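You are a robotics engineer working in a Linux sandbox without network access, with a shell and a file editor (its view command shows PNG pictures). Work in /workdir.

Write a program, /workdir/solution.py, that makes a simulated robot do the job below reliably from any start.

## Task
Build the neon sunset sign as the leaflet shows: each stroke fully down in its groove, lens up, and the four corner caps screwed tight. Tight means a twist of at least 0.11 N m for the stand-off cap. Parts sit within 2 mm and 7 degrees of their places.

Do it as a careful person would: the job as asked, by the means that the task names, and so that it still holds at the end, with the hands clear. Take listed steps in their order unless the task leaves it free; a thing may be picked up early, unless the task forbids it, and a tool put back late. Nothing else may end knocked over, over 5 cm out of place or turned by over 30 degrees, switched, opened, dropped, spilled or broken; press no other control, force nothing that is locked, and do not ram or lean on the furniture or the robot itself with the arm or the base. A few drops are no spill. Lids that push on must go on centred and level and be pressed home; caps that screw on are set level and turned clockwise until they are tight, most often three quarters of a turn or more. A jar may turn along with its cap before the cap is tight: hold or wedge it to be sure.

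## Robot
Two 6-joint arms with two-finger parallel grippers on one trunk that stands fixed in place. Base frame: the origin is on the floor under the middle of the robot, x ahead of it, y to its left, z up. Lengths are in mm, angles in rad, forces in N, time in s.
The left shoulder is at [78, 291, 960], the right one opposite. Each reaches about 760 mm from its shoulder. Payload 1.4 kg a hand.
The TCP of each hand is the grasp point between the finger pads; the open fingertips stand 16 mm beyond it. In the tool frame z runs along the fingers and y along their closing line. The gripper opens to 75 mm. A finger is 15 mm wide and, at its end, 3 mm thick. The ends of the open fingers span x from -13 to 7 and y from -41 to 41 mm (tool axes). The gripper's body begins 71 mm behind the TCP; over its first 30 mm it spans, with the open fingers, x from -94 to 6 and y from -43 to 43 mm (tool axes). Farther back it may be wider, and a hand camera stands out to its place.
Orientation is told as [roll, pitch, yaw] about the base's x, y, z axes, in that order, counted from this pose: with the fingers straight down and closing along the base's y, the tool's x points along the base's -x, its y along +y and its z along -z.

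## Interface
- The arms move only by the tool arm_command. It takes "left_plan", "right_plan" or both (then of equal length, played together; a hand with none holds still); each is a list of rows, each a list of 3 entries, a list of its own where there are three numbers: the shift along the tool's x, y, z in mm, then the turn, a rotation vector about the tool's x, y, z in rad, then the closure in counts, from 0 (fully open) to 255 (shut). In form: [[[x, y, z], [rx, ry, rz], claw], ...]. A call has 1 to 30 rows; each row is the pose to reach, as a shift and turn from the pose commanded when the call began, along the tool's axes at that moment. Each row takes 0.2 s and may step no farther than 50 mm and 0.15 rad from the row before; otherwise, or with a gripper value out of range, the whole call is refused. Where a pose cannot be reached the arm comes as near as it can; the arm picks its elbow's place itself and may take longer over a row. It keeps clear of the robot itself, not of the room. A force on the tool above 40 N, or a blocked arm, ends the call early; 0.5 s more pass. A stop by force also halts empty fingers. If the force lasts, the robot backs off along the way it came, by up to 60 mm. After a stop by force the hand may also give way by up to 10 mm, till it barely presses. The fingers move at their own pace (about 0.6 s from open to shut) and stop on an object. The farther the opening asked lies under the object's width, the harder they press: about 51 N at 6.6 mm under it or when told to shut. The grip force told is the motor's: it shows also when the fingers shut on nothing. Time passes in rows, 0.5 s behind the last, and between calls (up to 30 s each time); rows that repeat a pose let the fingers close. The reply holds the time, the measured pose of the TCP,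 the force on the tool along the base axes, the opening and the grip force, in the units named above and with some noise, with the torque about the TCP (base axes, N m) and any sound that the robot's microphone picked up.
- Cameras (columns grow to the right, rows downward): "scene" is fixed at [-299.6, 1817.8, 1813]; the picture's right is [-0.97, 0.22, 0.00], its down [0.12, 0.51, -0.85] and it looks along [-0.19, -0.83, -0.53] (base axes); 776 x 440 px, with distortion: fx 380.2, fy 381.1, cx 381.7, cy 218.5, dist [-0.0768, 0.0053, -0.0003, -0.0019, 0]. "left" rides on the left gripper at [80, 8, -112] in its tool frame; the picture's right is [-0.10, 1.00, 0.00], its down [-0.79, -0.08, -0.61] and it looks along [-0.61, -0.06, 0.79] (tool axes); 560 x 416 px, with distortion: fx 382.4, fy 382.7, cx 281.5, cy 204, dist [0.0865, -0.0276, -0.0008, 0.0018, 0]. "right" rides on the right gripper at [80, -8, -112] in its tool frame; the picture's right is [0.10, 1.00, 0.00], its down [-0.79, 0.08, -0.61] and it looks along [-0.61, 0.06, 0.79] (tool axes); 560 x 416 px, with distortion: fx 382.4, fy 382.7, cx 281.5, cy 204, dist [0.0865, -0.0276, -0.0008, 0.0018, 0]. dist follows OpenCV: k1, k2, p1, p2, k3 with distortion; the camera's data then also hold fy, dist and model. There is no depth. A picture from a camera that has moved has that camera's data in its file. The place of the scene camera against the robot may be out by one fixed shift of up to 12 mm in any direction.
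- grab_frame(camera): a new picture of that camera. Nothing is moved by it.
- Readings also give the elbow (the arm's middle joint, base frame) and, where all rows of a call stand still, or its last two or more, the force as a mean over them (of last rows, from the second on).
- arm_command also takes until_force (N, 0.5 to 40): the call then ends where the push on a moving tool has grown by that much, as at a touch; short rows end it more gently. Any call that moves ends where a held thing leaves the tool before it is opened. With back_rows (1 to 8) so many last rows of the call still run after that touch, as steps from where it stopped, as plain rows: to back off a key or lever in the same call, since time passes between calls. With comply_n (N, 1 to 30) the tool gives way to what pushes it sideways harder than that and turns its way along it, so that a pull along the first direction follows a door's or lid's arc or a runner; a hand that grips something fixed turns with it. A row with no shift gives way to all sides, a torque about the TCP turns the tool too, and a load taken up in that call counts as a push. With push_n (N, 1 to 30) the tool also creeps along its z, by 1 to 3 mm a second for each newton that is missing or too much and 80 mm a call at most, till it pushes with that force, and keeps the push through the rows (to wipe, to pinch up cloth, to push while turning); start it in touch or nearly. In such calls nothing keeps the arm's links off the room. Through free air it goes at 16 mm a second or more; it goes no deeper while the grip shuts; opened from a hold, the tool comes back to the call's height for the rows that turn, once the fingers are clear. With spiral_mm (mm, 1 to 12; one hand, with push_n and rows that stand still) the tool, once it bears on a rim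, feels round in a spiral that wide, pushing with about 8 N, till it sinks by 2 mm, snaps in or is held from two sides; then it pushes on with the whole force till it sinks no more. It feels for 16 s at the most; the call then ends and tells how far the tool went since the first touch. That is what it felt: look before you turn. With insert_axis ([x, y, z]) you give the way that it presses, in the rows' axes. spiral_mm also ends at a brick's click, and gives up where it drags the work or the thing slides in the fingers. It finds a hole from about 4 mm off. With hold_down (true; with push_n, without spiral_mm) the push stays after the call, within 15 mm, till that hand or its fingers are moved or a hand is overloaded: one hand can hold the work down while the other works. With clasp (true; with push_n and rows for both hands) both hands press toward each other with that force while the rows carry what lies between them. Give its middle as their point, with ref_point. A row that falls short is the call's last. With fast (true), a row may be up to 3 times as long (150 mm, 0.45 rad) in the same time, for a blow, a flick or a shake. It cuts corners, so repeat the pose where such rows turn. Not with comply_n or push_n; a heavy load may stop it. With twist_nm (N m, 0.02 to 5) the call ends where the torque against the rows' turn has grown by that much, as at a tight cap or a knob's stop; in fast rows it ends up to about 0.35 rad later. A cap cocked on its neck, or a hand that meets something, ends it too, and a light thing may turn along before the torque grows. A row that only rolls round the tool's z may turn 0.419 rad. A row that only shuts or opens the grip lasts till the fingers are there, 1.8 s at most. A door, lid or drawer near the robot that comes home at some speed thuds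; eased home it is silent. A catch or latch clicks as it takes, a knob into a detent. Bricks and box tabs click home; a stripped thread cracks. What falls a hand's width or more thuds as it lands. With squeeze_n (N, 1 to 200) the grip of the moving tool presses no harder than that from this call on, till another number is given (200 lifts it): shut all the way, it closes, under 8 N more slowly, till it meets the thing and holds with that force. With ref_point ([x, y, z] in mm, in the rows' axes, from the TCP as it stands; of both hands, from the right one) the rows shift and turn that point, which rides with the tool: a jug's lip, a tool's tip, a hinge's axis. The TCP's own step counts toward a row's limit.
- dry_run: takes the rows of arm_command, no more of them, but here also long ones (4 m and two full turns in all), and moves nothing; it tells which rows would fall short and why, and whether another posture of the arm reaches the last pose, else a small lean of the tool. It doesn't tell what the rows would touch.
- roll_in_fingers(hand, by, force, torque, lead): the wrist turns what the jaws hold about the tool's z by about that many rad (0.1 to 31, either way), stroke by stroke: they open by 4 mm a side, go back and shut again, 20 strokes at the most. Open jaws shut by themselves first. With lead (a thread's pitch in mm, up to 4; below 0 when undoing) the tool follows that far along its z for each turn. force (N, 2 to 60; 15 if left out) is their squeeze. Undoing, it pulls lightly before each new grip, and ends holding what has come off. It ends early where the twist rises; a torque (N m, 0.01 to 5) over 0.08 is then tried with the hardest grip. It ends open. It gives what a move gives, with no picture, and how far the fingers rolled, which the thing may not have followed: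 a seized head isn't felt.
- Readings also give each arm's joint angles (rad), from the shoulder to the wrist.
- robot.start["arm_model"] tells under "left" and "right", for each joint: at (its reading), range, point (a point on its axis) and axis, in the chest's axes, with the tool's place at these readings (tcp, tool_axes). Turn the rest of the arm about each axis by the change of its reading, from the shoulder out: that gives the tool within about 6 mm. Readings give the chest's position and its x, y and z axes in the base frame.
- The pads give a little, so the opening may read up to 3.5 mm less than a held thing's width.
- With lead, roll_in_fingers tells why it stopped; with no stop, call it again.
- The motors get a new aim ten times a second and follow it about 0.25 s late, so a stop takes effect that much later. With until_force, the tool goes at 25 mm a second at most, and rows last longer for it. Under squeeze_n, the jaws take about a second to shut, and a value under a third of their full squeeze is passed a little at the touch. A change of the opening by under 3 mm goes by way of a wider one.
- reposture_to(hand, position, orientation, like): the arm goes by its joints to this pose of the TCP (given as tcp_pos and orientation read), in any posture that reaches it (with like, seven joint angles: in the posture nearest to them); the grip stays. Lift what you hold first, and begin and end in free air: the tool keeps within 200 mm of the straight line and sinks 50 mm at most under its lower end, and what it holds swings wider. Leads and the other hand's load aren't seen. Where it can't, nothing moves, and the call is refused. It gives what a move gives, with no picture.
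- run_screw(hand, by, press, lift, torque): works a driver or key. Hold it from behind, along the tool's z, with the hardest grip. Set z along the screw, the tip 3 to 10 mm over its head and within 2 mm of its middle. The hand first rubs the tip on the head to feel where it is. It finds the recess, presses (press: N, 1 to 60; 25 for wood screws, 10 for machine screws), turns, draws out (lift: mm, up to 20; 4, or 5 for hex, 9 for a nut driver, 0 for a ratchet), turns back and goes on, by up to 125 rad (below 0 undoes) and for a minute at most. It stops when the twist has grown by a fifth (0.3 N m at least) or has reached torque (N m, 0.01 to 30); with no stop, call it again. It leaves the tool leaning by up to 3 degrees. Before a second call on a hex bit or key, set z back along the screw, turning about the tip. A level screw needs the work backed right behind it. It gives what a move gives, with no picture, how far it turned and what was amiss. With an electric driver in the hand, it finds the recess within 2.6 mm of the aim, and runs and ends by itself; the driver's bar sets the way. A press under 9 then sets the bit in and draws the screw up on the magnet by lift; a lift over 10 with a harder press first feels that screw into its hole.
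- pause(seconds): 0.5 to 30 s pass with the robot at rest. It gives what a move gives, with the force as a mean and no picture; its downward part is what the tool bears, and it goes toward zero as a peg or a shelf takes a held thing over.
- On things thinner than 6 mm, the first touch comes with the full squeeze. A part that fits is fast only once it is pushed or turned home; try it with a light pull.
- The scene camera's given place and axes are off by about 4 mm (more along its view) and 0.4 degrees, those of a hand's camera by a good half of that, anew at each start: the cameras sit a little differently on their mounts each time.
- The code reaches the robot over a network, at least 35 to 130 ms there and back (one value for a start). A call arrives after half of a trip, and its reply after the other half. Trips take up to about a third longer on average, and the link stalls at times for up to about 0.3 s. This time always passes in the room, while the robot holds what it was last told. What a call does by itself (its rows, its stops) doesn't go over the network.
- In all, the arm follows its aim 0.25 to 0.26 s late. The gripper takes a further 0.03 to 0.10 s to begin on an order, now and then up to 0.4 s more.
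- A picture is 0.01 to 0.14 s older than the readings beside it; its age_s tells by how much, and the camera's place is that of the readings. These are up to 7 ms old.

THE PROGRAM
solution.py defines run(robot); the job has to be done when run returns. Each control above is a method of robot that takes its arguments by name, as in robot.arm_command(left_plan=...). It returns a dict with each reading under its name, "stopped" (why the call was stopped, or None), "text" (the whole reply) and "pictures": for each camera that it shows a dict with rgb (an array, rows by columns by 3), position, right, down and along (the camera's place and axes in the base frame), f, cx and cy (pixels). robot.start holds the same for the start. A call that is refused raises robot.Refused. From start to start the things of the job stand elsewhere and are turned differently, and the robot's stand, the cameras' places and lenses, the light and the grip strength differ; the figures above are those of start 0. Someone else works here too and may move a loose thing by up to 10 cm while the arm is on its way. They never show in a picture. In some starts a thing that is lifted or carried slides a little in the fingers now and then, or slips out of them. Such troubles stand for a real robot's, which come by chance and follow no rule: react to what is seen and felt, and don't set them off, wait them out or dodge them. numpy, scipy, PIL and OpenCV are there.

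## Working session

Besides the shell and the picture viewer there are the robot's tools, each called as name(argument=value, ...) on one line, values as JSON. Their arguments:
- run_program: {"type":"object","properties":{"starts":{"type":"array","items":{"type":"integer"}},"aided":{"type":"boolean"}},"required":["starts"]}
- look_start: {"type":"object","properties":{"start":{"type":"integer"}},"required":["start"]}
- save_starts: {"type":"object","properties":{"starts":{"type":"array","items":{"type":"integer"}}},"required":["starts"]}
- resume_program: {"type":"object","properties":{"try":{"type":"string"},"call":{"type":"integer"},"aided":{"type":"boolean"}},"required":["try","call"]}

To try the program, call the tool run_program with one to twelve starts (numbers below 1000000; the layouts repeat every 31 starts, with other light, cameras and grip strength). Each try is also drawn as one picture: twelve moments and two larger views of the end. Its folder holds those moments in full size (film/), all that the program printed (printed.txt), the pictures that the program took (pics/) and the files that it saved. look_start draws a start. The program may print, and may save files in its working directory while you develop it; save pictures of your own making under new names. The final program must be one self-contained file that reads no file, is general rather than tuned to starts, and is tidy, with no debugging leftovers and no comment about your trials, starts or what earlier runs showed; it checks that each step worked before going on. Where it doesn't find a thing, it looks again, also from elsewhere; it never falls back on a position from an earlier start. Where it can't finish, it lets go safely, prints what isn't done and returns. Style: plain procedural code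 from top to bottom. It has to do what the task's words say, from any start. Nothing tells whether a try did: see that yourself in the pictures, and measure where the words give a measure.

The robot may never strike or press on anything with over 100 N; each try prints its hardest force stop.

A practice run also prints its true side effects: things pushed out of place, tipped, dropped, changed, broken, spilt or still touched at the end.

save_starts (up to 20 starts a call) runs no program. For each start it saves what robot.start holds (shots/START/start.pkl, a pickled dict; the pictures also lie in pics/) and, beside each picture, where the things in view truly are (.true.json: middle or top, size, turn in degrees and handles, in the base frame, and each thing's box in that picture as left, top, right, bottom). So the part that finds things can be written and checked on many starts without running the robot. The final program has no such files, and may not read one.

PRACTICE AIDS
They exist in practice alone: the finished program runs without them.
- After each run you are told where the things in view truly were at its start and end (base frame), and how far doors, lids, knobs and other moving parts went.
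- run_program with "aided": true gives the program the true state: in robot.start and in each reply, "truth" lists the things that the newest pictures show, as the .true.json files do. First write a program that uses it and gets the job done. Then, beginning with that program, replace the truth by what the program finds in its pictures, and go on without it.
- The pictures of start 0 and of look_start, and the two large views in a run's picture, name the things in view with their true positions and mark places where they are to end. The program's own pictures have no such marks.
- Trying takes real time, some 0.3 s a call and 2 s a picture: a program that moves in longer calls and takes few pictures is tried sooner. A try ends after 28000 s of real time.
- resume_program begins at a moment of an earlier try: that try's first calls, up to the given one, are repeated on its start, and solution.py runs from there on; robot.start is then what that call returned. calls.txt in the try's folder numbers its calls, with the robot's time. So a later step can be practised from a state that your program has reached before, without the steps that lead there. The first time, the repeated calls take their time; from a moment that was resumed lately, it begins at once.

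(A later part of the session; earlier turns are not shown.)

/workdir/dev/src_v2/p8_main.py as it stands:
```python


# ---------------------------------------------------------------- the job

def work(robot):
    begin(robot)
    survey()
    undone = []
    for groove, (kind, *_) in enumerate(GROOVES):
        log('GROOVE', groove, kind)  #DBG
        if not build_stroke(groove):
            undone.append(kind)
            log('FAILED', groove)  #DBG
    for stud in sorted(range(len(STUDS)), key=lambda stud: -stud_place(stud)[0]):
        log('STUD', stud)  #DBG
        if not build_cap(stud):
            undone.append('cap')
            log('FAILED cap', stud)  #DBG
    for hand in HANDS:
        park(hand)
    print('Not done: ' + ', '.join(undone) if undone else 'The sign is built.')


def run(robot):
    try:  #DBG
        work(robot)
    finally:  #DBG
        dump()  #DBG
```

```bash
    def finish(hand, _):
        return raking_ways(hand, thing, height_maps(without=known('jib')))[0] - 3

    if thing['kind'] == 'jib' or not known('jib') or not any(np.isfinite(finish(hand, None)).any() for hand in HANDS):
        return False
    hand = fetch('jib', finish)
    if hand is None:
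        return False
    held, seen = ARM[hand]['held'], thing['pose']
    place = raking_ways(hand, thing, height_maps())[1][held['grasp']]
    log('RAKE', thing['kind'], seen[:2, 3], place[:3, 3])  #DBG
    pull = RAKE_STROKE * unit((SHOULDER[hand] - seen[:3, 3]) * [1, 1, 0])
    if carry(hand, raised(place, 24)):
        view = look(hand)
        see_grip(view)
        refit(dict(view, free=view['free'] & (1 - held_pixels(view))), thing)
        goal = shifted(place, (thing['pose'] - seen)[:3, 3]) @ inverse(held['grip'])
        settle(hand, within_reach(hand, goal), 3, 2.5, 0.03, 3)
        look(hand)  #DBG
        lag = lag_of(hand)
        drive(hand, [pushing(hand, shifted(goal, share * pull), goal[:3, 3], np.zeros(3), lag)
                     for share in np.linspace(0.1, 1, 10)])
        look(hand)  #DBG
        drive(hand, [shifted(aim(hand), -0.08 * pull)])
        rise(hand, 35)
        thing['pose'] = shifted(thing['pose'], 0.8 * pull)
        set_aside(hand)
        forget(thing)
        search(thing['kind'], thing['pose'][:3, 3])
    return True
E
cat > src/p7_c_board.py <<'E'


# ---------------------------------------------------------------- moving the board

EASY_RADIUS, NEAREST_STUD, STUD_OPENING = 503.0, 275.0, 24.0
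STUD_POINTS = np.c_[STUDS, np.zeros(4)]


def hover(hand, goal, claw=None):
    """Brings the held thing, or else the TCP, over the board to goal(), and measures the board from there."""
    for attempt in range(3):
        WORLD['board'], held = levelled(WORLD['board'], BOARD_Z), ARM[hand]['held']
        if not held:
            park(OTHER[hand])
            travel(hand, within_reach(hand, goal()), claw)
        elif not carry(hand, goal()):
            return False
        view = look(hand)
        if held:
            see_grip(view)
        if see_board(view, goal()[:3, 3], held_pixels(view)) or attempt == 2:
            return True
        locate_board(hand)


def board_distance(A, B):
    return norm((A - B)[..., None, :2, :] @ np.c_[STUD_POINTS, np.ones(4)][..., None] * 1.0).mean(-1) if False else \
        norm(STUD_POINTS @ np.swapaxes((A - B)[..., :3, :3], -1, -2) + (A - B)[..., None, :3, 3]).mean(-1)


def beside_board(boards, thing):
    """How far a thing lies outside of the board at these poses."""
    points = apply(thing['pose'], MESHES[thing['kind']][::2, ::5].reshape(-1, 3))
    local = (points - boards[..., None, :3, 3]) @ boards[..., :3, :2]
    return (np.abs(local) - BOARD_HALF).max(-1).min(-1)


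def board_goal():
    """The best place for the board: its studs in easy reach, and no loose thing shut in by it."""
    board, maps = levelled(WORLD['board'], BOARD_Z), height_maps()
    boards = np.array([board] + [flat_pose(board[0, 3] + x, board[1, 3] + y, BOARD_Z, yaw_of(board) + yaw)
                                 for x in range(-225, 76, 15) for y in range(-180, 181, 15)
                                 for yaw in np.radians(range(-48, 49, 8))])
    studs = STUD_POINTS @ np.swapaxes(boards[:, :3, :3], 1, 2) + boards[:, None, :3, 3]
    radii = np.minimum(*[norm((studs - SHOULDER[hand])[..., :2]) for hand in HANDS])
    costs = np.maximum(radii - EASY_RADIUS, 0).sum(1) / 10
    rim = box_points((*-BOARD_HALF - 20, 0), (*BOARD_HALF + 20, 1), 30)[::2]
    cells = np.rint(cells_of(rim @ np.swapaxes(boards[:, :3, :3], 1, 2) + boards[:, None, :3, 3]))
    fits = at_pixels(WORLD['table'] & (WORLD['fixtures'] <= TABLE_Z), cells).all(1) & (studs[..., 0].min(1) > NEAREST_STUD)
    costs[1:] += np.where(fits, 3 + board_distance(boards, board) / 60, np.inf)[1:]
    for thing in WORLD['things']:
        close = beside_board(boards, thing) < 34
        if thing['askew']:
            continue
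        if close[0] and not can_pick(thing, maps):
            costs += 25 * close
        else:
            costs[1:] += 0.6 * close[1:]
    return boards[costs.argmin()]


def dragged(board, stud, shift):
    """Where the board comes to lie when one of its studs is drawn by this shift."""
    for _ in range(8):
        lever = np.cross([0, 0, 1], board[:3, :3] @ STUD_POINTS[stud]) / norm(STUDS[stud])
        slide = np.linalg.solve(np.eye(3) + np.outer(lever, lever), shift / 8)
        board = flat_pose(*board[:3, 3] + slide, yaw_of(board) + lever @ slide / norm(STUDS[stud]))
    return board


def pull_board(goal):
    """Draws the board by a bare stud toward a pose; False if no pull would bring it nearer."""
    board, maps, table, pulls = levelled(WORLD['board'], BOARD_Z), height_maps(), GRASPS['cap'], []
    for stud in set(range(len(STUDS))) - WORLD['capped']:
        shift = apply(goal, STUD_POINTS[stud]) - apply(board, STUD_POINTS[stud])
        shift *= min(1, 75 / (norm(shift) + 1e-6))
        gain = board_distance(board, goal) - board_distance(dragged(board, stud, shift), goal)
        holds = shifted(table['pose'], stud_place(stud) - [0, 0, 1.5])
        for hand in HANDS if gain > 4 else ():
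            costs = table['cost'] + pose_costs(hand, holds, np.full(len(holds), STUD_OPENING), maps) + pose_costs(
                hand, shifted(holds, shift), np.full(len(holds), 8), (WORLD['fixtures'],) * 2)
            pulls.append((costs.min() - gain / 6, stud, hand, costs.argmin(), shift.tolist()))
    cost, stud, hand, grasp, shift = min(pulls, default=[np.inf] * 5)
    if not np.isfinite(cost):
        return False

    def hold():
        return shifted(table['pose'][grasp], stud_place(stud) - [0, 0, 1.5])

    log('PULL', stud, hand, np.array(shift), 'tilt', round(math.degrees(TILTS[grasp % len(TILTS)])))  #DBG
    hover(hand, lambda: raised(hold(), 24), claw_for(STUD_OPENING))
    if board_distance(levelled(WORLD['board'], BOARD_Z), board) > 15:
        return True
    settle(hand, hold(), 2.5, 1.8, 0.04, 4)
    lag = lag_of(hand)
    set_grip(hand, 0, squeeze_n=30)
    start = tool(hand)
    if 2 < ARM[hand]['width'] < 9:
        path = [shifted(start, share * np.array(shift)) for share in np.linspace(0, 1, 12)]
        drive(hand, [pushing(hand, T, apply(T, TIP), 4 * unit(np.array(shift)), lag) for T in path])
    log('  pulled', ARM[hand]['width'], apply(tool(hand), TIP) - apply(start, TIP), WORLD['reply'][hand + '_force'])  #DBG
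    WORLD['board'] = dragged(board, stud, (apply(tool(hand), TIP) - apply(start, TIP)) * [1, 1, 0])
    log('  foreseen', WORLD['board'][:2, 3], math.degrees(yaw_of(WORLD['board'])))  #DBG
    let_go(hand, STUD_OPENING - 6)
    locate_board(hand)
    return True


def arrange_board():
    """Moves the board where that is needed, having cleared its way; False if it stays where it is."""
    locate_board()
    start, goal = levelled(WORLD['board'], BOARD_Z), board_goal()
    log('ARRANGE', start[:2, 3], math.degrees(yaw_of(start)), goal[:2, 3], math.degrees(yaw_of(goal)))  #DBG
    if board_distance(start, goal) < 10:
        return False
    boards = np.array([blend(start, goal, share) for share in np.linspace(0, 1, 6)])
    way, stuck = np.max([board_footprint(T, 25) for T in boards], 0), []
    for _ in range(2 * len(WORLD['things'])):
        things = [thing for thing in WORLD['things'] if not any(thing is other for other in stuck)
                  and beside_board(boards, thing).min() < min(32, beside_board(start, thing) - 3)]
        if not things:
            break
        if not move_away(things[0], way):
            stuck.append(things[0])
    for _ in range(10):
        if board_distance(levelled(WORLD['board'], BOARD_Z), goal) < 12 or not pull_board(goal):
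            break
    return board_distance(levelled(WORLD['board'], BOARD_Z), start) > 8


def fetch(kind, finish):
    """Gets a thing into a hand that can bring it to its goal, at the cost finish(hand, maps); the hand, or None."""
    arranged = False
    for _ in range(14):
        fallen = known('fallen ray') if kind == 'ray' else []
        if fallen:
            if not (stand_up(fallen[0]) or rake(fallen[0]) or arrange_board()):
                return None
            continue
        if not known(kind):
            if not search(kind, WORLD['board'][:3, 3]):
                return None
            continue
        askew = [thing for thing in known(kind) if thing['askew']]
        maps = height_maps(without=askew)
        costs = {hand: finish(hand, maps) for hand in HANDS}
        awkward = min((costs[hand] + GRASPS[kind]['cost']).min() for hand in HANDS) > 7
        plan = plan_for(askew or known(kind), costs)
        log('PLAN', kind, plan and (plan['hand'], round(float(plan['cost']), 1), plan['thing']['pose'][:3, 3].round().tolist(), 'tilt', round(math.degrees(TILTS[plan['grasp'] % len(TILTS)])), 'skew', int(plan['skew']), plan['place'][:2, 3].tolist() if 'place' in plan else ''))  #DBG
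        if (plan is None or awkward and not askew) and not arranged:
            arranged = True
            if arrange_board():
                continue
        if plan is None:
            if not any(rake(thing) for thing in known(kind) if not can_pick(thing, maps)):
                return None
        elif pick(plan):
            if 'place' not in plan:
                return plan['hand']
            put_down(plan['hand'], plan['place'])
    return None
E
python - <<'E'
f='src/p7_c_board.py'; s=open(f).read()
i=s.index("    return norm((A - B)[..., None, :2, :]"); j=s.index("def beside_board")
s=s[:i]+'''    """How far the studs lie apart, in the mean, between poses of the board."""
    return norm(STUD_POINTS @ np.swapaxes((A - B)[..., :3, :3], -1, -2) + (A - B)[..., None, :3, 3]).mean(-1)


'''+s[j:]
s=s.replace('beside_board(','gap_to_board(')
open(f,'w').write(s)
f='src/p3_parts.py'; s=open(f).read()
a=s.index("                if kind == 'cap':\n                    guesses = [flat_pose"); b=s.index("            for fit in fits:\n                fit['match']")
s=s[:a]+'''                if kind == 'cap':
                    top = on_level(view, project(view, middle), level + CAP_HEIGHT)[0]
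                    fits.append(fit_thing(view, kind, flat_pose(top[0], top[1], level, 0)))
                elif kind == 'fallen ray':
                    fits += [fallen_fit(view, guess) for guess in flat_guesses(view, 'ray', middle, level)]
                else:
                    fits += [fit_thing(view, kind, guess) for guess in flat_guesses(view, kind, middle, level)]
            fits = [fit for fit in fits if fit]
'''+s[b:]
open(f,'w').write(s)
f='src/dbg.py'; s=open(f).read()
s=s[:s.index("def off_lead")]+'''def true_board():  #DBG
    return [(t['centre'][:2], t['yaw']) for t in WORLD.get('truth') or [] if 'board' in t['name']]  #DBG
TUNE = dict(N=2.5, along=4.0, yaw=1.8, final=7.0, wiggle=3.5)  #DBG
'''
s=s.replace("    return copy.deepcopy(dict(arm=ARM,","    return copy.deepcopy(dict(arm={h: dict(ARM[h], held=ARM[h]['held'] and dict(ARM[h]['held'], view=None)) for h in HANDS},")
s=s.replace("trace=TRACE, arm=ARM,","trace=TRACE, arm={h: dict(ARM[h], held=None) for h in HANDS},")
open(f,'w').write(s)
E
cat > src/p7_d_stroke.py <<'E'


# ---------------------------------------------------------------- setting a stroke in

def feel_for_drop(hand, step, place_now, targets, level, tries):
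    """Slides the held thing toward one target after the other until it sinks below a level; True if it did."""
    force, targets = 1.8, list(targets)
    for _ in range(tries):
        place = place_now()
        if place[2] < level or not targets:
            break
        way = targets[0] - place[:2]
        drive(hand, [step(place[:2] + share * way, share * force * unit(way)) for share in (0.3, 0.55, 0.75, 0.9, 1, 1)])
        left = (targets[0] - place_now()[:2]) @ unit(way)
        log('  slide', round(force, 1), way, place_now())  #DBG
        force = np.clip(force + np.clip(0.3 * left, -1.2, 1.3), 0.5, 6)
        if left < 0.3 * norm(way):
            targets.pop(0)
    return place_now()[2] < level


def press_in(hand, seat, lead, tilt):
    """From above its groove, works a stroke's lead in and then lowers the rest; True if it went down."""
    held, mouth, end = ARM[hand]['held'], raised(seat @ lead['frame'], GROOVE_DEPTH), lead['frame'][:3, 3]
    N, along, wag = TUNE['N'], TUNE['along'], math.radians(TUNE['yaw'])

    def lead_place():
        return apply(inverse(mouth) @ held_pose(hand), end)

    def step(place, force, share=1.0, yaw=0.0):
        T = seat @ led_in(lead, place, share * tilt, yaw)
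        at = T @ inverse(held['grip'])
        return pushing(hand, at, apply(T, end) if share else apply(at, TIP), mouth[:3, :3] @ force, lag)

    def note(tag):  #DBG
        log('  I', tag, lead_place(), np.degrees(turn_of(inverse(mouth) @ held_pose(hand) @ lead['frame'])))  #DBG

    lag = lag_of(hand)
    drive(hand, [step((*TOUCH_DOWN, height), (0, 0, 0)) for height in (7, 4.5, 3.3, 3)])
    note('near')  #DBG
    # The touch on the rim tells how far the stroke stands out of the fingers.
    lag = lag_of(hand)
    drive(hand, [step((*TOUCH_DOWN, 3 - 6 * share), (0, 0, -N * share ** 2)) for share in (0.3, 0.6, 0.85, 1, 1)])
    note('touch')  #DBG
    if abs(lead_place()[2]) > 6:
        return False
    held['grip'] = held['grip'] @ pose((0, 0, -lead_place()[2]))
    see_grip(held['view'])
    note('ref')  #DBG
    if not feel_for_drop(hand, lambda place, force: step((*place, -3), (*force, -N)), lead_place,
                         [(-3, -3), (-4, 3.5), (-5.5, -4)], -1.1, 6):
        return False
    drive(hand, [step((-3 + 3.5 * share, 0, -4), (share * along, across, -N))
                 for share, across in ((0.3, 0), (0.7, 1.5), (1, 0), (1, -1.5), (1, 0), (1, 1.5), (1, 0))])
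    note('along')  #DBG
    shares = (0.86, 0.73, 0.62, 0.52, 0.43, 0.36, 0.3, 0.25, 0.2, 0.16, 0.12, 0.08, 0.05, 0.02, 0.01, 0.01)
    drive(hand, [step((0.5, 0, -GROOVE_DEPTH), (along, 1.5 * math.cos(turn), -N - 1.5 * (1 - share)), share, wag * math.sin(turn))
                 for share, turn in zip(shares, np.arange(1, 17) * math.pi / 2)])
    note('level')  #DBG
    for _ in range(2):
        drive(hand, [step((0, 0, -GROOVE_DEPTH), (size * math.cos(turn), size * math.sin(turn), -TUNE['final']), 0, size / 3.5 * wag * math.sin(1.5 * turn))
                     for size, turn in zip(TUNE['wiggle'] * np.array([0.7, 1, 1, 1, 1, 1, 1, 0.7, 0.3, 0]), np.arange(10) * math.pi / 3)])
        note('final')  #DBG
        if lead_place()[2] < -2.6:
            return holding(hand)
    return False


def seat_offset(view, groove):
    """How far a stroke appears from its seat at the most; None where the view doesn't tell."""
    kind, seat = GROOVES[groove][0], seat_of(groove)
    if not see_board(view, (WORLD['board'] @ seat)[:3, 3], silhouette(view, kind, WORLD['board'] @ seat, 7)):
        return None
    T, line = WORLD['board'] @ seat, MESHES[kind][:, 5]
    fit = fit_thing(view, kind, T, np.diag(1 / np.square([5, 5, 0.02, 0.001, 0.001, 0.2])), (8, 5, 3, 2), sunk=True)
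    offset = norm(apply(fit['pose'], line) - apply(T, line)).max() if fit and fit['share'] > 0.3 else np.inf
    log('  offset', groove, offset, fit and (fit['hits'], round(float(fit['share']), 2)), true_near(T[:3, 3]))  #DBG
    return offset


def is_seated(hand, groove):
    """Looks from up to four sides whether a stroke is down in its groove."""
    offsets = []
    for _, view in zip(range(4), close_views(hand, WORLD['board'] @ seat_of(groove), (90, -90))):
        offset = seat_offset(view, groove)
        offsets += [] if offset is None else [offset]
        if offsets and (offsets[0] < 1.4 or len(offsets) > 1 and max(offsets) < 2.0):
            return True
        if len(offsets) == 3 or len(offsets) == 2 and min(offsets) > 2.5:
            break
    return not offsets or np.median(offsets) < 2.0


def try_groove(hand, groove):
    """Tries the best ways into a groove with the held stroke; True if it is down."""
    held, ways = ARM[hand]['held'], seat_ways(groove)
    costs = way_costs(hand, groove, inverse(held['grip'])[None], GRASPS[held['kind']]['width'][[held['grasp']]],
                      height_maps())[:, 0]
    for _ in range(3):
        seat, lead, tilt, _ = ways[np.argmin(costs)]
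        log('WAY', groove, lead['degrees'], round(math.degrees(tilt)), costs.min(), 'elbow', ARM[hand]['joints'][2])  #DBG
        costs[np.argmin(costs)] += 1.2
        if not hover(hand, lambda: WORLD['board'] @ seat @ led_in(lead, (*TOUCH_DOWN, 12), tilt)):
            return False
        if press_in(hand, WORLD['board'] @ seat, lead, tilt):
            return True
        log('NOT DOWN')  #DBG
        unload(hand)
    return False


def give_back(hand, finish):
    """Sets aside a held thing that wouldn't go in, to be taken afresh and in another way."""
    held, maps = ARM[hand]['held'], height_maps()
    blame(held, hand, held['grasp'])
    set_aside(hand, {other: finish(other, maps) + GRASPS[held['kind']]['cost'] + held['troubles'][other] for other in HANDS})


def note_unseated(groove):
    """Finds a stroke that lies on the board about its groove."""
    log('NOT SEATED', groove)  #DBG
    kind, seat = GROOVES[groove][0], WORLD['board'] @ seat_of(groove)
    WORLD['filled'].discard(groove)
    if not any(take_in(view, kind) for view in views_of(seat[:3, 3], 220)):
        WORLD['things'].append(new_thing(kind, raised(seat, 3), askew=True))


def build_stroke(groove):
    def finish(hand, maps):
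        return groove_costs(hand, groove, maps)

    for _ in range(5):
        hand = fetch(GROOVES[groove][0], finish)
        if hand is None:
            return False
        if try_groove(hand, groove):
            let_go(hand, RELEASE_ROOM)
            if is_seated(hand, groove):
                WORLD['filled'].add(groove)
                return True
            note_unseated(groove)
        elif holding(hand):
            give_back(hand, finish)
    return False
E
cat > src/p7_e_cap.py <<'E'


# ---------------------------------------------------------------- screwing a cap on

CAP_OPENING = 2 * CAP_RADIUS + 8
TIGHT_TWIST = 0.17


def press_on(hand, stud, heading):
    """Brings the held cap down over a stud; True if the stud went into it."""
    held = ARM[hand]['held']

    def goal(place):
        return flat_pose(*stud_place(stud) + place, heading - heading_of(inverse(held['grip'])))

    def cap_place():
        return held_pose(hand)[:3, 3] - stud_place(stud)

    def step(place, force):
        return pushing(hand, goal(place) @ inverse(held['grip']), stud_place(stud) + place, force, lag)

    star = [(0, 0)] + [radius * np.array([math.cos(2.6 * k), math.sin(2.6 * k)]) for k, radius in enumerate((2.5,) * 5 + (4,) * 5)]
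    for _ in range(3):
        if not hover(hand, lambda: goal((0, 0, STUD_HEIGHT + 12))):
            return False
        lag = lag_of(hand)
        drive(hand, [step((0, 0, STUD_HEIGHT + height), (0, 0, 0)) for height in (7, 4.5, 3.3, 3)])
        log('  C near', cap_place())  #DBG
        lag = lag_of(hand)
        drive(hand, [step((0, 0, STUD_HEIGHT + 3 - 6 * share), (0, 0, -2 * share ** 2)) for share in (0.3, 0.6, 0.85, 1, 1)])
        log('  C touch', cap_place())  #DBG
        if feel_for_drop(hand, lambda place, force: step((*place, STUD_HEIGHT - 3), (*force, -2)), cap_place,
                         star, STUD_HEIGHT - 2.6, 13):
            x, y, _ = cap_place()
            drive(hand, [step((x, y, 3), (*force, -3)) for force in ((1.5, 0), (0, 1.5), (-1.5, 0), (0, -1.5), (0, 0))])
            log('  C final', cap_place())  #DBG
            if 1.5 < cap_place()[2] < STUD_HEIGHT - 3 and norm(cap_place()[:2]) < 6:
                return holding(hand)
        log('NOT ON')  #DBG
        unload(hand)
    return False


def cap_pixels(view, stud):
    return silhouette(view, 'cap', pose(stud_place(stud) + [0, 0, 3]), 6)


def tighten(hand, stud):
    """Turns a cap, stroke by stroke, until two strokes running have met the twist of a tight one."""
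    way = turning_way(hand, stud, height_maps())
    if way is None:
        return False
    first, last = way['middle'] + way['sweep'] / 2, way['middle'] - way['sweep'] / 2
    log('TURNING', stud, hand, np.degrees([way['tilt'], way['sweep']]))  #DBG

    def hold(heading):
        return hold_at(stud_place(stud) + [0, 0, 3], heading, way['tilt'])

    def heading():
        return way['middle'] + wrap(heading_of(tool(hand)) - way['middle'])

    def arc_to(end, step):
        return [hold(angle) for angle in np.linspace(heading(), end, math.ceil(abs(end - heading()) / step) + 2)[1:]]

    total, stops, misses, unseen = 0.0, 0, 0, 0.0
    hover(hand, lambda: raised(hold(first), 25), claw_for(CAP_OPENING + 4))
    while stops < 2 and total < 12 * math.pi and misses < 4:
        if unseen > 7:
            view, unseen = look(hand), 0
            see_board(view, stud_place(stud), cap_pixels(view, stud))
            log('  cap', true_near(stud_place(stud)), true_board())  #DBG
        anchor(hand)
        settle(hand, hold(first), 2.5, 3.5, 0.1, 2)
        set_grip(hand, 0, squeeze_n=35)
        start, gripped = heading(), ARM[hand]['width'] > 2 * CAP_RADIUS - 5
        ran = gripped and drive(hand, arc_to(last, 0.13), twist_nm=TIGHT_TWIST)
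        angle, gripped = start - heading(), ARM[hand]['width'] > 2 * CAP_RADIUS - 5
        log('TURN', ran, math.degrees(angle), math.degrees(total), miss_of(hand, hold(heading()))[0], ARM[hand]['width'], WORLD['reply'][hand + '_grasp_force'])  #DBG
        total, unseen = total + max(angle, 0.2), unseen + angle
        stops = 0 if ran or not gripped else stops + 1 if angle < 0.6 else 1
        set_grip(hand, CAP_OPENING)
        if not gripped:
            misses += 1
            rise(hand, 25)
            hover(hand, lambda: raised(hold(first), 25))
        elif stops < 2:
            drive(hand, arc_to(first, 0.28), fast=True)
    rise(hand, 38)
    return stops == 2


def cap_height(hand, stud):
    """How high a cap's foot stands over the board; None if no cap is seen on the stud."""
    def views():
        yield look(hand)
        yield from close_views(hand, pose(stud_place(stud)), range(0, 360, 60))

    for _, view in zip(range(4), views()):
        seen = see_board(view, stud_place(stud), cap_pixels(view, stud))
        fit = fit_thing(view, 'cap', pose(stud_place(stud) + [0, 0, 2.5]),
                        np.diag(1 / np.square([0.03, 0.03, 10, 0.001, 0.001, 0.001])), (8, 5, 3, 2))
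        log('  cap height', seen, fit and (round(fit['pose'][2, 3] - stud_place(stud)[2], 1), round(fit['share'], 2)), true_near(stud_place(stud)))  #DBG
        if seen and fit and fit['share'] > 0.45:
            return fit['pose'][2, 3] - stud_place(stud)[2]
    return None


def build_cap(stud):
    def finish(hand, maps):
        return stud_costs(hand, stud, maps)

    for _ in range(4):
        hand = fetch('cap', finish)
        if hand is None:
            return False
        way = turning_way(hand, stud, height_maps())
        if not (way and press_on(hand, stud, way['middle'])):
            if holding(hand):
                give_back(hand, finish)
            continue
        let_go(hand, RELEASE_ROOM + 3)
        if cap_height(hand, stud) is None and any(take_in(view, 'cap') for view in views_of(stud_place(stud), 240)):
            continue
        for _ in range(3):
            tight, height = tighten(hand, stud), cap_height(hand, stud)
            if tight and (height is None or height < 1.6):
                break
        WORLD['capped'].add(stud)
        return tight
    return False
E
cat > src/p8_main.py <<'E'


# ---------------------------------------------------------------- the job

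def rake_in_far_things():
    for _ in range(6):
        maps = height_maps()
        if not any(rake(thing) for thing in WORLD['things']
                   if gap_to_board(WORLD['board'], thing) > 34 and not can_pick(thing, maps)):
            return


def work(robot):
    begin(robot)
    survey()
    rake_in_far_things()
    undone = []
    for groove, (kind, *_) in enumerate(GROOVES):
        log('GROOVE', groove, kind)  #DBG
        if not build_stroke(groove):
            undone.append(kind)
            log('FAILED', groove)  #DBG
    arrange_board()
    for stud in sorted(range(len(STUDS)), key=lambda stud: -stud_place(stud)[0]):
        log('STUD', stud)  #DBG
        if not build_cap(stud):
            undone.append('cap')
            log('FAILED cap', stud)  #DBG
    for hand in HANDS:
        park(hand)
    print('Not done: ' + ', '.join(undone) if undone else 'The sign is built.')


def run(robot):
    try:  #DBG
        work(robot)
    finally:  #DBG
        dump()  #DBG
E
./mk.sh; python -m pyflakes ../solution.py 2>&1 | head; python -c "import lib"; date
```

```text
python3.13: No module named pyflakes
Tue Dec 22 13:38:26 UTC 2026
```

```bash
cd /workdir/dev; ls; cat mk.sh; wc -l src/*.py; cat src/p1*.py
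```

```text
ba.pkl
ba.py
base0.py
board0.py
bview.py
cam0.py
fake.py
fitb.py
ins.py
kerr.py
kin0.py
ld.py
lib.py
lib_old.py
mk.sh
moved.py
poses0.pkl
reach.py
sheet.py
src
src_v1
src_v2
t.py
t1.py
t10.py
t11.py
t12.py
t13.py
t14.py
t15.py
t16.py
t17.py
t18.py
t19.py
t2.py
t20.py
t21.py
t22.py
t23.py
t24.py
t3.py
t4.py
t5.py
t6.py
t7.py
t8.py
t9.py
x_first.py
x_ins.py
x_ins2.py
x_servo.py
x_survey.py
#!/bin/bash
# usage: mk.sh main.py  -> builds solution.py and dev/lib.py
cd /workdir/dev
cat src/p[1-7]_*.py src/dbg.py > lib.py
cat lib.py ${1:-src/p8_main.py} > ../solution.py
    33 src/dbg.py
   357 src/p1_geom.py
   265 src/p2_board.py
   233 src/p3_parts.py
   140 src/p4_motion.py
   442 src/p5_plan.py
   115 src/p6_survey.py
   127 src/p7_a_look.py
   241 src/p7_b_handle.py
   161 src/p7_c_board.py
   144 src/p7_d_stroke.py
   130 src/p7_e_cap.py
    38 src/p8_main.py
  2426 total
"""Builds the neon sunset sign: sixteen strokes into their grooves, then four screw caps.

The arms' readings are some degrees off, so the grooved board serves as a calibration
target.  Every grasp and every insertion is aimed with the hand's own camera and is
checked in a picture afterwards.  Lengths are in mm; poses are 4 x 4 matrices.
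"""
import math

import cv2
import numpy as np
from scipy.ndimage import map_coordinates
from scipy.optimize import least_squares
from scipy.spatial.transform import Rotation

# ---------------------------------------------------------------- poses

FINGERS_DOWN = np.diag([-1.0, 1.0, -1.0])


def pose(place=(0, 0, 0), turn=(0, 0, 0)):
    """The pose with this place and this rotation vector."""
    T = np.eye(4)
    T[:3, :3] = cv2.Rodrigues(np.array(turn, float))[0]
    T[:3, 3] = place
    return T


def flat_pose(x, y, z, yaw):
    return pose((x, y, z), (0, 0, yaw))


def inverse(T):
    out = np.eye(4)
    out[:3, :3] = T[:3, :3].T
    out[:3, 3] = -T[:3, 3] @ T[:3, :3]
    return out


def apply(T, points):
    return np.asarray(points, float) @ T[:3, :3].T + T[:3, 3]


def turn_of(T):
    return Rotation.from_matrix(T[:3, :3]).as_rotvec()


def yaw_of(T):
    return math.atan2(T[1, 0], T[0, 0])


def lean_of(T):
    """The angle in degrees between a pose's z axis and the upright."""
    return math.degrees(math.acos(np.clip(T[2, 2], -1, 1)))


def wrap(angle):
    return (angle + math.pi) % (2 * math.pi) - math.pi


def norm(vectors):
    return np.linalg.norm(vectors, axis=-1)


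def unit(vectors):
    return vectors / (norm(vectors)[..., None] + 1e-9)


def shifted(T, shift):
    return pose(shift) @ T


def raised(T, height):
    return shifted(T, (0, 0, height))


def turned(T, turn, about):
    """The pose T turned by a rotation vector (base axes) about a point."""
    return pose(about, turn) @ pose(-np.asarray(about, float)) @ T


def blend(A, B, share):
    step = inverse(A) @ B
    return A @ pose(step[:3, 3] * share, turn_of(step) * share)


def tool_pose(tip, yaw, tilt, side=0.0):
    """The TCP's pose with the fingertips at tip, leaning by tilt toward the heading yaw."""
    T = pose(tip, (0, 0, yaw)) @ pose(turn=(0, -tilt, 0)) @ pose(turn=(side, 0, 0))
    T[:3, :3] = T[:3, :3] @ FINGERS_DOWN
    return T @ pose(-TIP)


# ---------------------------------------------------------------- the kit

TABLE_Z = 740.0
BOARD_Z = 770.0
BOARD_HALF = np.array([170.0, 120.0])
GROOVE_DEPTH = 4.4
GROOVE_HALF_WIDTH = 4.5
STUDS = np.array([[-153.0, -103.0], [153.0, -103.0], [-153.0, 103.0], [153.0, 103.0]])
STUD_HEIGHT = 9.7
CAP_RADIUS, CAP_TOP_RADIUS, CAP_HEIGHT = 11.4, 9.5, 14.0
STROKE_HEIGHT = 15.0
PROFILE = np.array([[3.2, 0], [4, 1.3], [4, 11], [3.46, 13], [2, 14.46], [0, 15],
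                    [-2, 14.46], [-3.46, 13], [-4, 11], [-4, 1.3], [-3.2, 0]])
SUNK_PROFILE = np.vstack([[[3.9, 3.7], [4, 3.9]], PROFILE[2:-2], [[-4, 3.9], [-3.9, 3.7]]])


def rounded(corners, radius):
    """A polyline with its corners rounded."""
    corners = np.array(corners, float)
    line = [corners[0]]
    for a, b, c in zip(corners, corners[1:], corners[2:]):
        u, v = unit(a - b), unit(c - b)
        half = math.acos(u @ v) / 2
        middle = b + unit(u + v) * radius / math.sin(half)
        first = b + u * radius / math.tan(half) - middle
        sweep = (2 * half - math.pi) * np.sign(u[0] * v[1] - u[1] * v[0])
        angles = math.atan2(first[1], first[0]) + np.linspace(0, sweep, 9)
        line += list(middle + radius * np.c_[np.cos(angles), np.sin(angles)])
    return np.array(line + [corners[-1]])


def wave(half_length, swing):
    x = np.linspace(-1, 1, 41)
    return np.c_[half_length * x, swing * np.sin(math.pi * x)]


def arc(radius):
    angles = np.linspace(math.pi + 0.012, -0.012, 41)
    return radius * np.c_[np.cos(angles), np.sin(angles)]


# Each groove's middle line; its stroke is half a millimetre shorter at either end.
LINES = {
    'sun': arc(35.9),
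    'ray': np.array([[-17.5, 0], [17.5, 0]]),
    'hull': rounded([[-13.3, 22.5], [0, 0], [64.05, 0], [81.2, 21.85]], 9.9),
    'mainsail': rounded([[0, 74.45], [0, 0], [53.95, 0], [21.75, 58.35]], 7.3),
    'jib': rounded([[40.25, 60.4], [0, 0], [38.45, 0]], 7.1),
    'long wave': wave(40.35, 4.85),
    'short wave': wave(28.35, 3.4),
    'gull': rounded([[-21.45, 16.2], [0, 0], [21.45, 16.2]], 9.3),
}
LINE_MIDDLES = {kind: (line.min(0) + line.max(0)) / 2 for kind, line in LINES.items()}
REVERSIBLE = ('ray', 'long wave', 'short wave')

# The grooves in the leaflet's order: kind, x, y and degrees in the board's frame.
GROOVES = [
    ('sun', -65.9, -20.0, 0.1),
    ('ray', -134.45, 2.3, 162), ('ray', -108.25, 38.35, 126), ('ray', -65.9, 52.05, 90),
    ('ray', -23.6, 38.3, 54), ('ray', 2.55, 2.3, 18),
    ('hull', 59.25, -35.0, 0.4), ('mainsail', 96.05, 8.0, 0), ('jib', 36.05, 8.0, 0),
    ('long wave', -99.8, -63.95, -0.35), ('long wave', 0.15, -63.95, -0.35),
    ('long wave', 100.1, -63.95, -0.35),
    ('short wave', -49.95, -97.95, -0.45), ('short wave', 49.95, -97.95, -0.45),
    ('gull', -110.65, 79.2, 8.1), ('gull', 6.5, 77.2, -10.0),
]


def line_length(kind):
    return norm(np.diff(LINES[kind], axis=0)).sum()


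def along_line(kind, distances):
    """Points and tangents at these distances along a stroke, about the stroke's middle."""
    line = LINES[kind] - LINE_MIDDLES[kind]
    run = np.r_[0, np.cumsum(norm(np.diff(line, axis=0)))]

    def at(d):
        return np.c_[np.interp(d, run, line[:, 0]), np.interp(d, run, line[:, 1])]

    return at(distances), unit(at(distances + 1.0) - at(distances - 1.0))


def seat_of(groove):
    """The pose, in the board's frame, of a stroke that is fully down in this groove."""
    kind, x, y, degrees = GROOVES[groove]
    return flat_pose(x, y, -GROOVE_DEPTH, math.radians(degrees)) @ pose((*LINE_MIDDLES[kind], 0))


def stroke_mesh(kind, profile=PROFILE):
    """Rings of surface points along a stroke; the stroke's foot is at z = 0."""
    length = line_length(kind)
    points, tangents = along_line(kind, np.linspace(0.5, length - 0.5, int(length / 2.5)))
    across = tangents[:, ::-1] * [-1, 1]
    flat = points[:, None] + across[:, None] * profile[None, :, :1]
    return np.dstack([flat, np.broadcast_to(profile[:, 1], flat.shape[:2])])


def board_edges():
    """Points, outward normals and groove numbers (-1: the rim) of the board's edges."""
    points, normals, owners = [], [], []
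    for groove, (kind, *_) in enumerate(GROOVES):
        length, seat = line_length(kind), seat_of(groove)
        middle, tangents = along_line(kind, np.linspace(2, length - 2, int(length / 3)))
        across = tangents[:, ::-1] * [-1, 1]
        ends, outward = along_line(kind, np.array([0, length]))
        outward = outward * [[-1], [1]]
        beside = 1.3 * outward[:, ::-1] * [-1, 1]
        local = np.vstack([middle + GROOVE_HALF_WIDTH * across, middle - GROOVE_HALF_WIDTH * across,
                           ends + beside, ends - beside])
        points.append(local @ seat[:2, :2].T + seat[:2, 3])
        normals.append(np.vstack([across, -across, outward, outward]) @ seat[:2, :2].T)
        owners += [groove] * len(local)
    run = np.linspace(-0.97, 0.97, 40)[:, None]
    for normal in np.array([[1.0, 0], [-1, 0], [0, 1], [0, -1]]):
        points.append((normal + run * normal[::-1]) * BOARD_HALF)
        normals.append(np.tile(normal, (len(run), 1)))
        owners += [-1] * len(run)
    return np.vstack(points), np.vstack(normals), np.array(owners)


def cap_mesh():
    angles = np.linspace(0, 2 * math.pi, 16, endpoint=False)
    return np.array([np.c_[CAP_RADIUS * np.cos(angles), CAP_RADIUS * np.sin(angles), np.full(16, z)]
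                     for z in (0, CAP_HEIGHT - 1)])


KINDS = [*LINES, 'cap']
MESHES = {**{kind: stroke_mesh(kind) for kind in LINES}, 'cap': cap_mesh()}
# A ray that has toppled lies with its lens toward y.
FALL = pose((0, -STROKE_HEIGHT / 2, 4), (-math.pi / 2, 0, 0))
MESHES['fallen ray'] = apply(FALL, MESHES['ray'])
EDGE_POINTS, EDGE_NORMALS, EDGE_OWNERS = board_edges()

# ---------------------------------------------------------------- the arms

HANDS = ('left', 'right')
SIDE = {'left': 1, 'right': -1}
OTHER = {'left': 'right', 'right': 'left'}
SHOULDER = {hand: np.array([60.0, 300.0 * SIDE[hand], 960.0]) for hand in HANDS}
UPPER_ARM, FOREARM, FOREARM_BEND = 264.0, math.hypot(245, 60), math.atan2(60, 245)
SHOULDER_REACH, WRIST_DROP = 20.0, 74.0
WRIST_IN_TOOL = np.array([-44.0, 0.0, -166.3])
JOINT_LOW = np.array([-2.58, -1.535, 0.035, -1.535, 0.035, -2.059])
JOINT_HIGH = np.array([3.01, 2.059, 3.054, 1.535, 3.106, 2.059])
JOINT_STIFFNESS = np.array([80.0, 80.0, 80.0, 10.0, 10.0, 10.0])
TIP = np.array([0.0, 0.0, 16.0])
FULL_OPENING = 75.0


def camera_mount(hand):
    T = pose((79.6, 7.8 * SIDE[hand], -112.2))
    ahead = unit(np.array([-0.6092, -0.0597 * SIDE[hand], 0.7907]))
    right = np.array([-0.0975 * SIDE[hand], 0.9952, 0.0])
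    right = unit(right - ahead * (ahead @ right))
    T[:3, :3] = np.c_[right, np.cross(ahead, right), ahead]
    return T


MOUNT = {hand: camera_mount(hand) for hand in HANDS}


def forward(hand, joints):
    """The TCP's pose(s) at these joint angles."""
    q, s = np.asarray(joints, float), SIDE[hand]
    heading, elbow = -s * q[..., 0], q[..., 1] + q[..., 2] - FOREARM_BEND
    pitch = q[..., 1] + q[..., 2] + q[..., 3] - math.pi
    out = (SHOULDER_REACH + UPPER_ARM * np.sin(q[..., 1]) + FOREARM * np.sin(elbow)
           - WRIST_DROP * np.sin(pitch))
    up = UPPER_ARM * np.cos(q[..., 1]) + FOREARM * np.cos(elbow) - WRIST_DROP * np.cos(pitch)
    wrist = np.stack([pitch, s * (q[..., 4] - math.pi / 2), s * q[..., 5]], -1)
    axes = (Rotation.from_rotvec(heading[..., None] * [0, 0, 1])
            * Rotation.from_euler('YXZ', wrist)).as_matrix() @ FINGERS_DOWN
    T = np.zeros(q.shape[:-1] + (4, 4))
    T[..., :3, :3], T[..., 3, 3] = axes, 1
    T[..., :3, 3] = (SHOULDER[hand] + np.stack([out * np.cos(heading), out * np.sin(heading), up], -1)
                     - axes @ WRIST_IN_TOOL)
    return T


def backward(hand, T):
    """The joint angles for the TCP's pose(s); out of reach, the elbow comes out straight."""
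    s, axes = SIDE[hand], T[..., :3, :3] @ FINGERS_DOWN
    wrist = T[..., :3, 3] + T[..., :3, :3] @ WRIST_IN_TOOL - SHOULDER[hand]
    heading = np.arctan2(wrist[..., 1], wrist[..., 0])
    cos, sin = np.cos(heading)[..., None], np.sin(heading)[..., None]
    ahead = cos * axes[..., 0, :] + sin * axes[..., 1, :]
    beside = cos * axes[..., 1, :] - sin * axes[..., 0, :]
    pitch = np.arctan2(ahead[..., 2], axes[..., 2, 2])
    out = np.hypot(wrist[..., 0], wrist[..., 1]) - SHOULDER_REACH + WRIST_DROP * np.sin(pitch)
    up = wrist[..., 2] + WRIST_DROP * np.cos(pitch)
    span = np.hypot(out, up)
    at_shoulder = (UPPER_ARM ** 2 + span ** 2 - FOREARM ** 2) / (2 * UPPER_ARM * span)
    at_elbow = (UPPER_ARM ** 2 + FOREARM ** 2 - span ** 2) / (2 * UPPER_ARM * FOREARM)
    shoulder = math.pi / 2 - np.arctan2(up, out) - np.arccos(np.clip(at_shoulder, -1, 1))
    elbow = math.pi + FOREARM_BEND - np.arccos(np.clip(at_elbow, -1, 1))
    return np.stack([-s * heading, shoulder, elbow, pitch - shoulder - elbow + math.pi,
                     math.pi / 2 - s * np.arcsin(np.clip(beside[..., 2], -1, 1)),
                     s * np.arctan2(beside[..., 0], beside[..., 1])], -1)


# ---------------------------------------------------------------- what is known

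# An arm's errors: six joint offsets, its base's shift, its camera's shift and turn, the sag of
# three joints and its base's lean.
ERROR_SPREAD = np.r_[np.radians([2, 2, 2, 4, 4, 6]), [2, 2, 2], [2.5, 2.5, 2.5],
                     np.radians([0.3, 0.3, 0.3]), np.radians([0.15, 0.3, 0.2, 0.4])]
USUAL_SAG = np.radians([0.22, 0.35, 0.25])
USUAL_LEAN = math.radians(-0.75)
WRIST_PLAY = math.radians(0.1)

ARM = {}
WORLD = {}


def joint_errors(errors, joints):
    """How far the joints truly stand from their readings."""
    q = np.asarray(joints, float)
    upper, fore = np.sin(q[..., 1]), np.sin(q[..., 1] + q[..., 2] - FOREARM_BEND)
    wrist = np.sin(q[..., 1] + q[..., 2] + q[..., 3]) + 0.12 * np.cos(q[..., 5])
    sideways = np.cos(q[..., 4]) - 0.25 * np.sin(q[..., 5])
    off = np.zeros(q.shape) + errors[:6]
    off[..., 1:4] += (errors[15:18] + USUAL_SAG) * np.stack(
        [1.3 * upper + fore + 0.3 * wrist - 1.7, 1.7 * fore + 0.6 * wrist - 1.6, 1.6 * wrist], -1)
    off[..., 3] += WRIST_PLAY * np.tanh(wrist / 0.07)
    off[..., 4] += WRIST_PLAY * np.tanh(sideways / 0.08)
    return off


def base_error(hand, errors):
    return turned(pose(errors[6:9]), (0, errors[18] + USUAL_LEAN, 0), SHOULDER[hand])


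def true_pose(hand, joints, errors=None):
    """Where the TCP truly is at these joint readings."""
    errors = ARM[hand]['errors'] if errors is None else errors
    return base_error(hand, errors) @ forward(hand, joints + joint_errors(errors, joints))


def true_joints(hand, T):
    return backward(hand, inverse(base_error(hand, ARM[hand]['errors'])) @ T)


def readings_of(hand, joints):
    errors = ARM[hand]['errors']
    return joints - joint_errors(errors, joints - joint_errors(errors, joints - errors[:6]))


def readings_for(hand, T):
    """The joint readings at which the TCP truly has the pose(s) T."""
    return readings_of(hand, true_joints(hand, T))


def true_mount(hand, errors=None):
    errors = ARM[hand]['errors'] if errors is None else errors
    return shifted(MOUNT[hand], errors[9:12]) @ pose(turn=errors[12:15])


def ease(hand, T):
    """The room, in rad, that the joints have at the pose(s) T; below 0 it is out of reach."""
    joints = true_joints(hand, T)
    read = readings_of(hand, joints)
    room = np.minimum(read - JOINT_LOW, JOINT_HIGH - read).min(-1)
    elbow = np.minimum(read[..., 2], joints[..., 2])
    return np.minimum(np.minimum(room - 0.05, (elbow - 0.42) / 2), (2.75 - elbow) / 2)
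```

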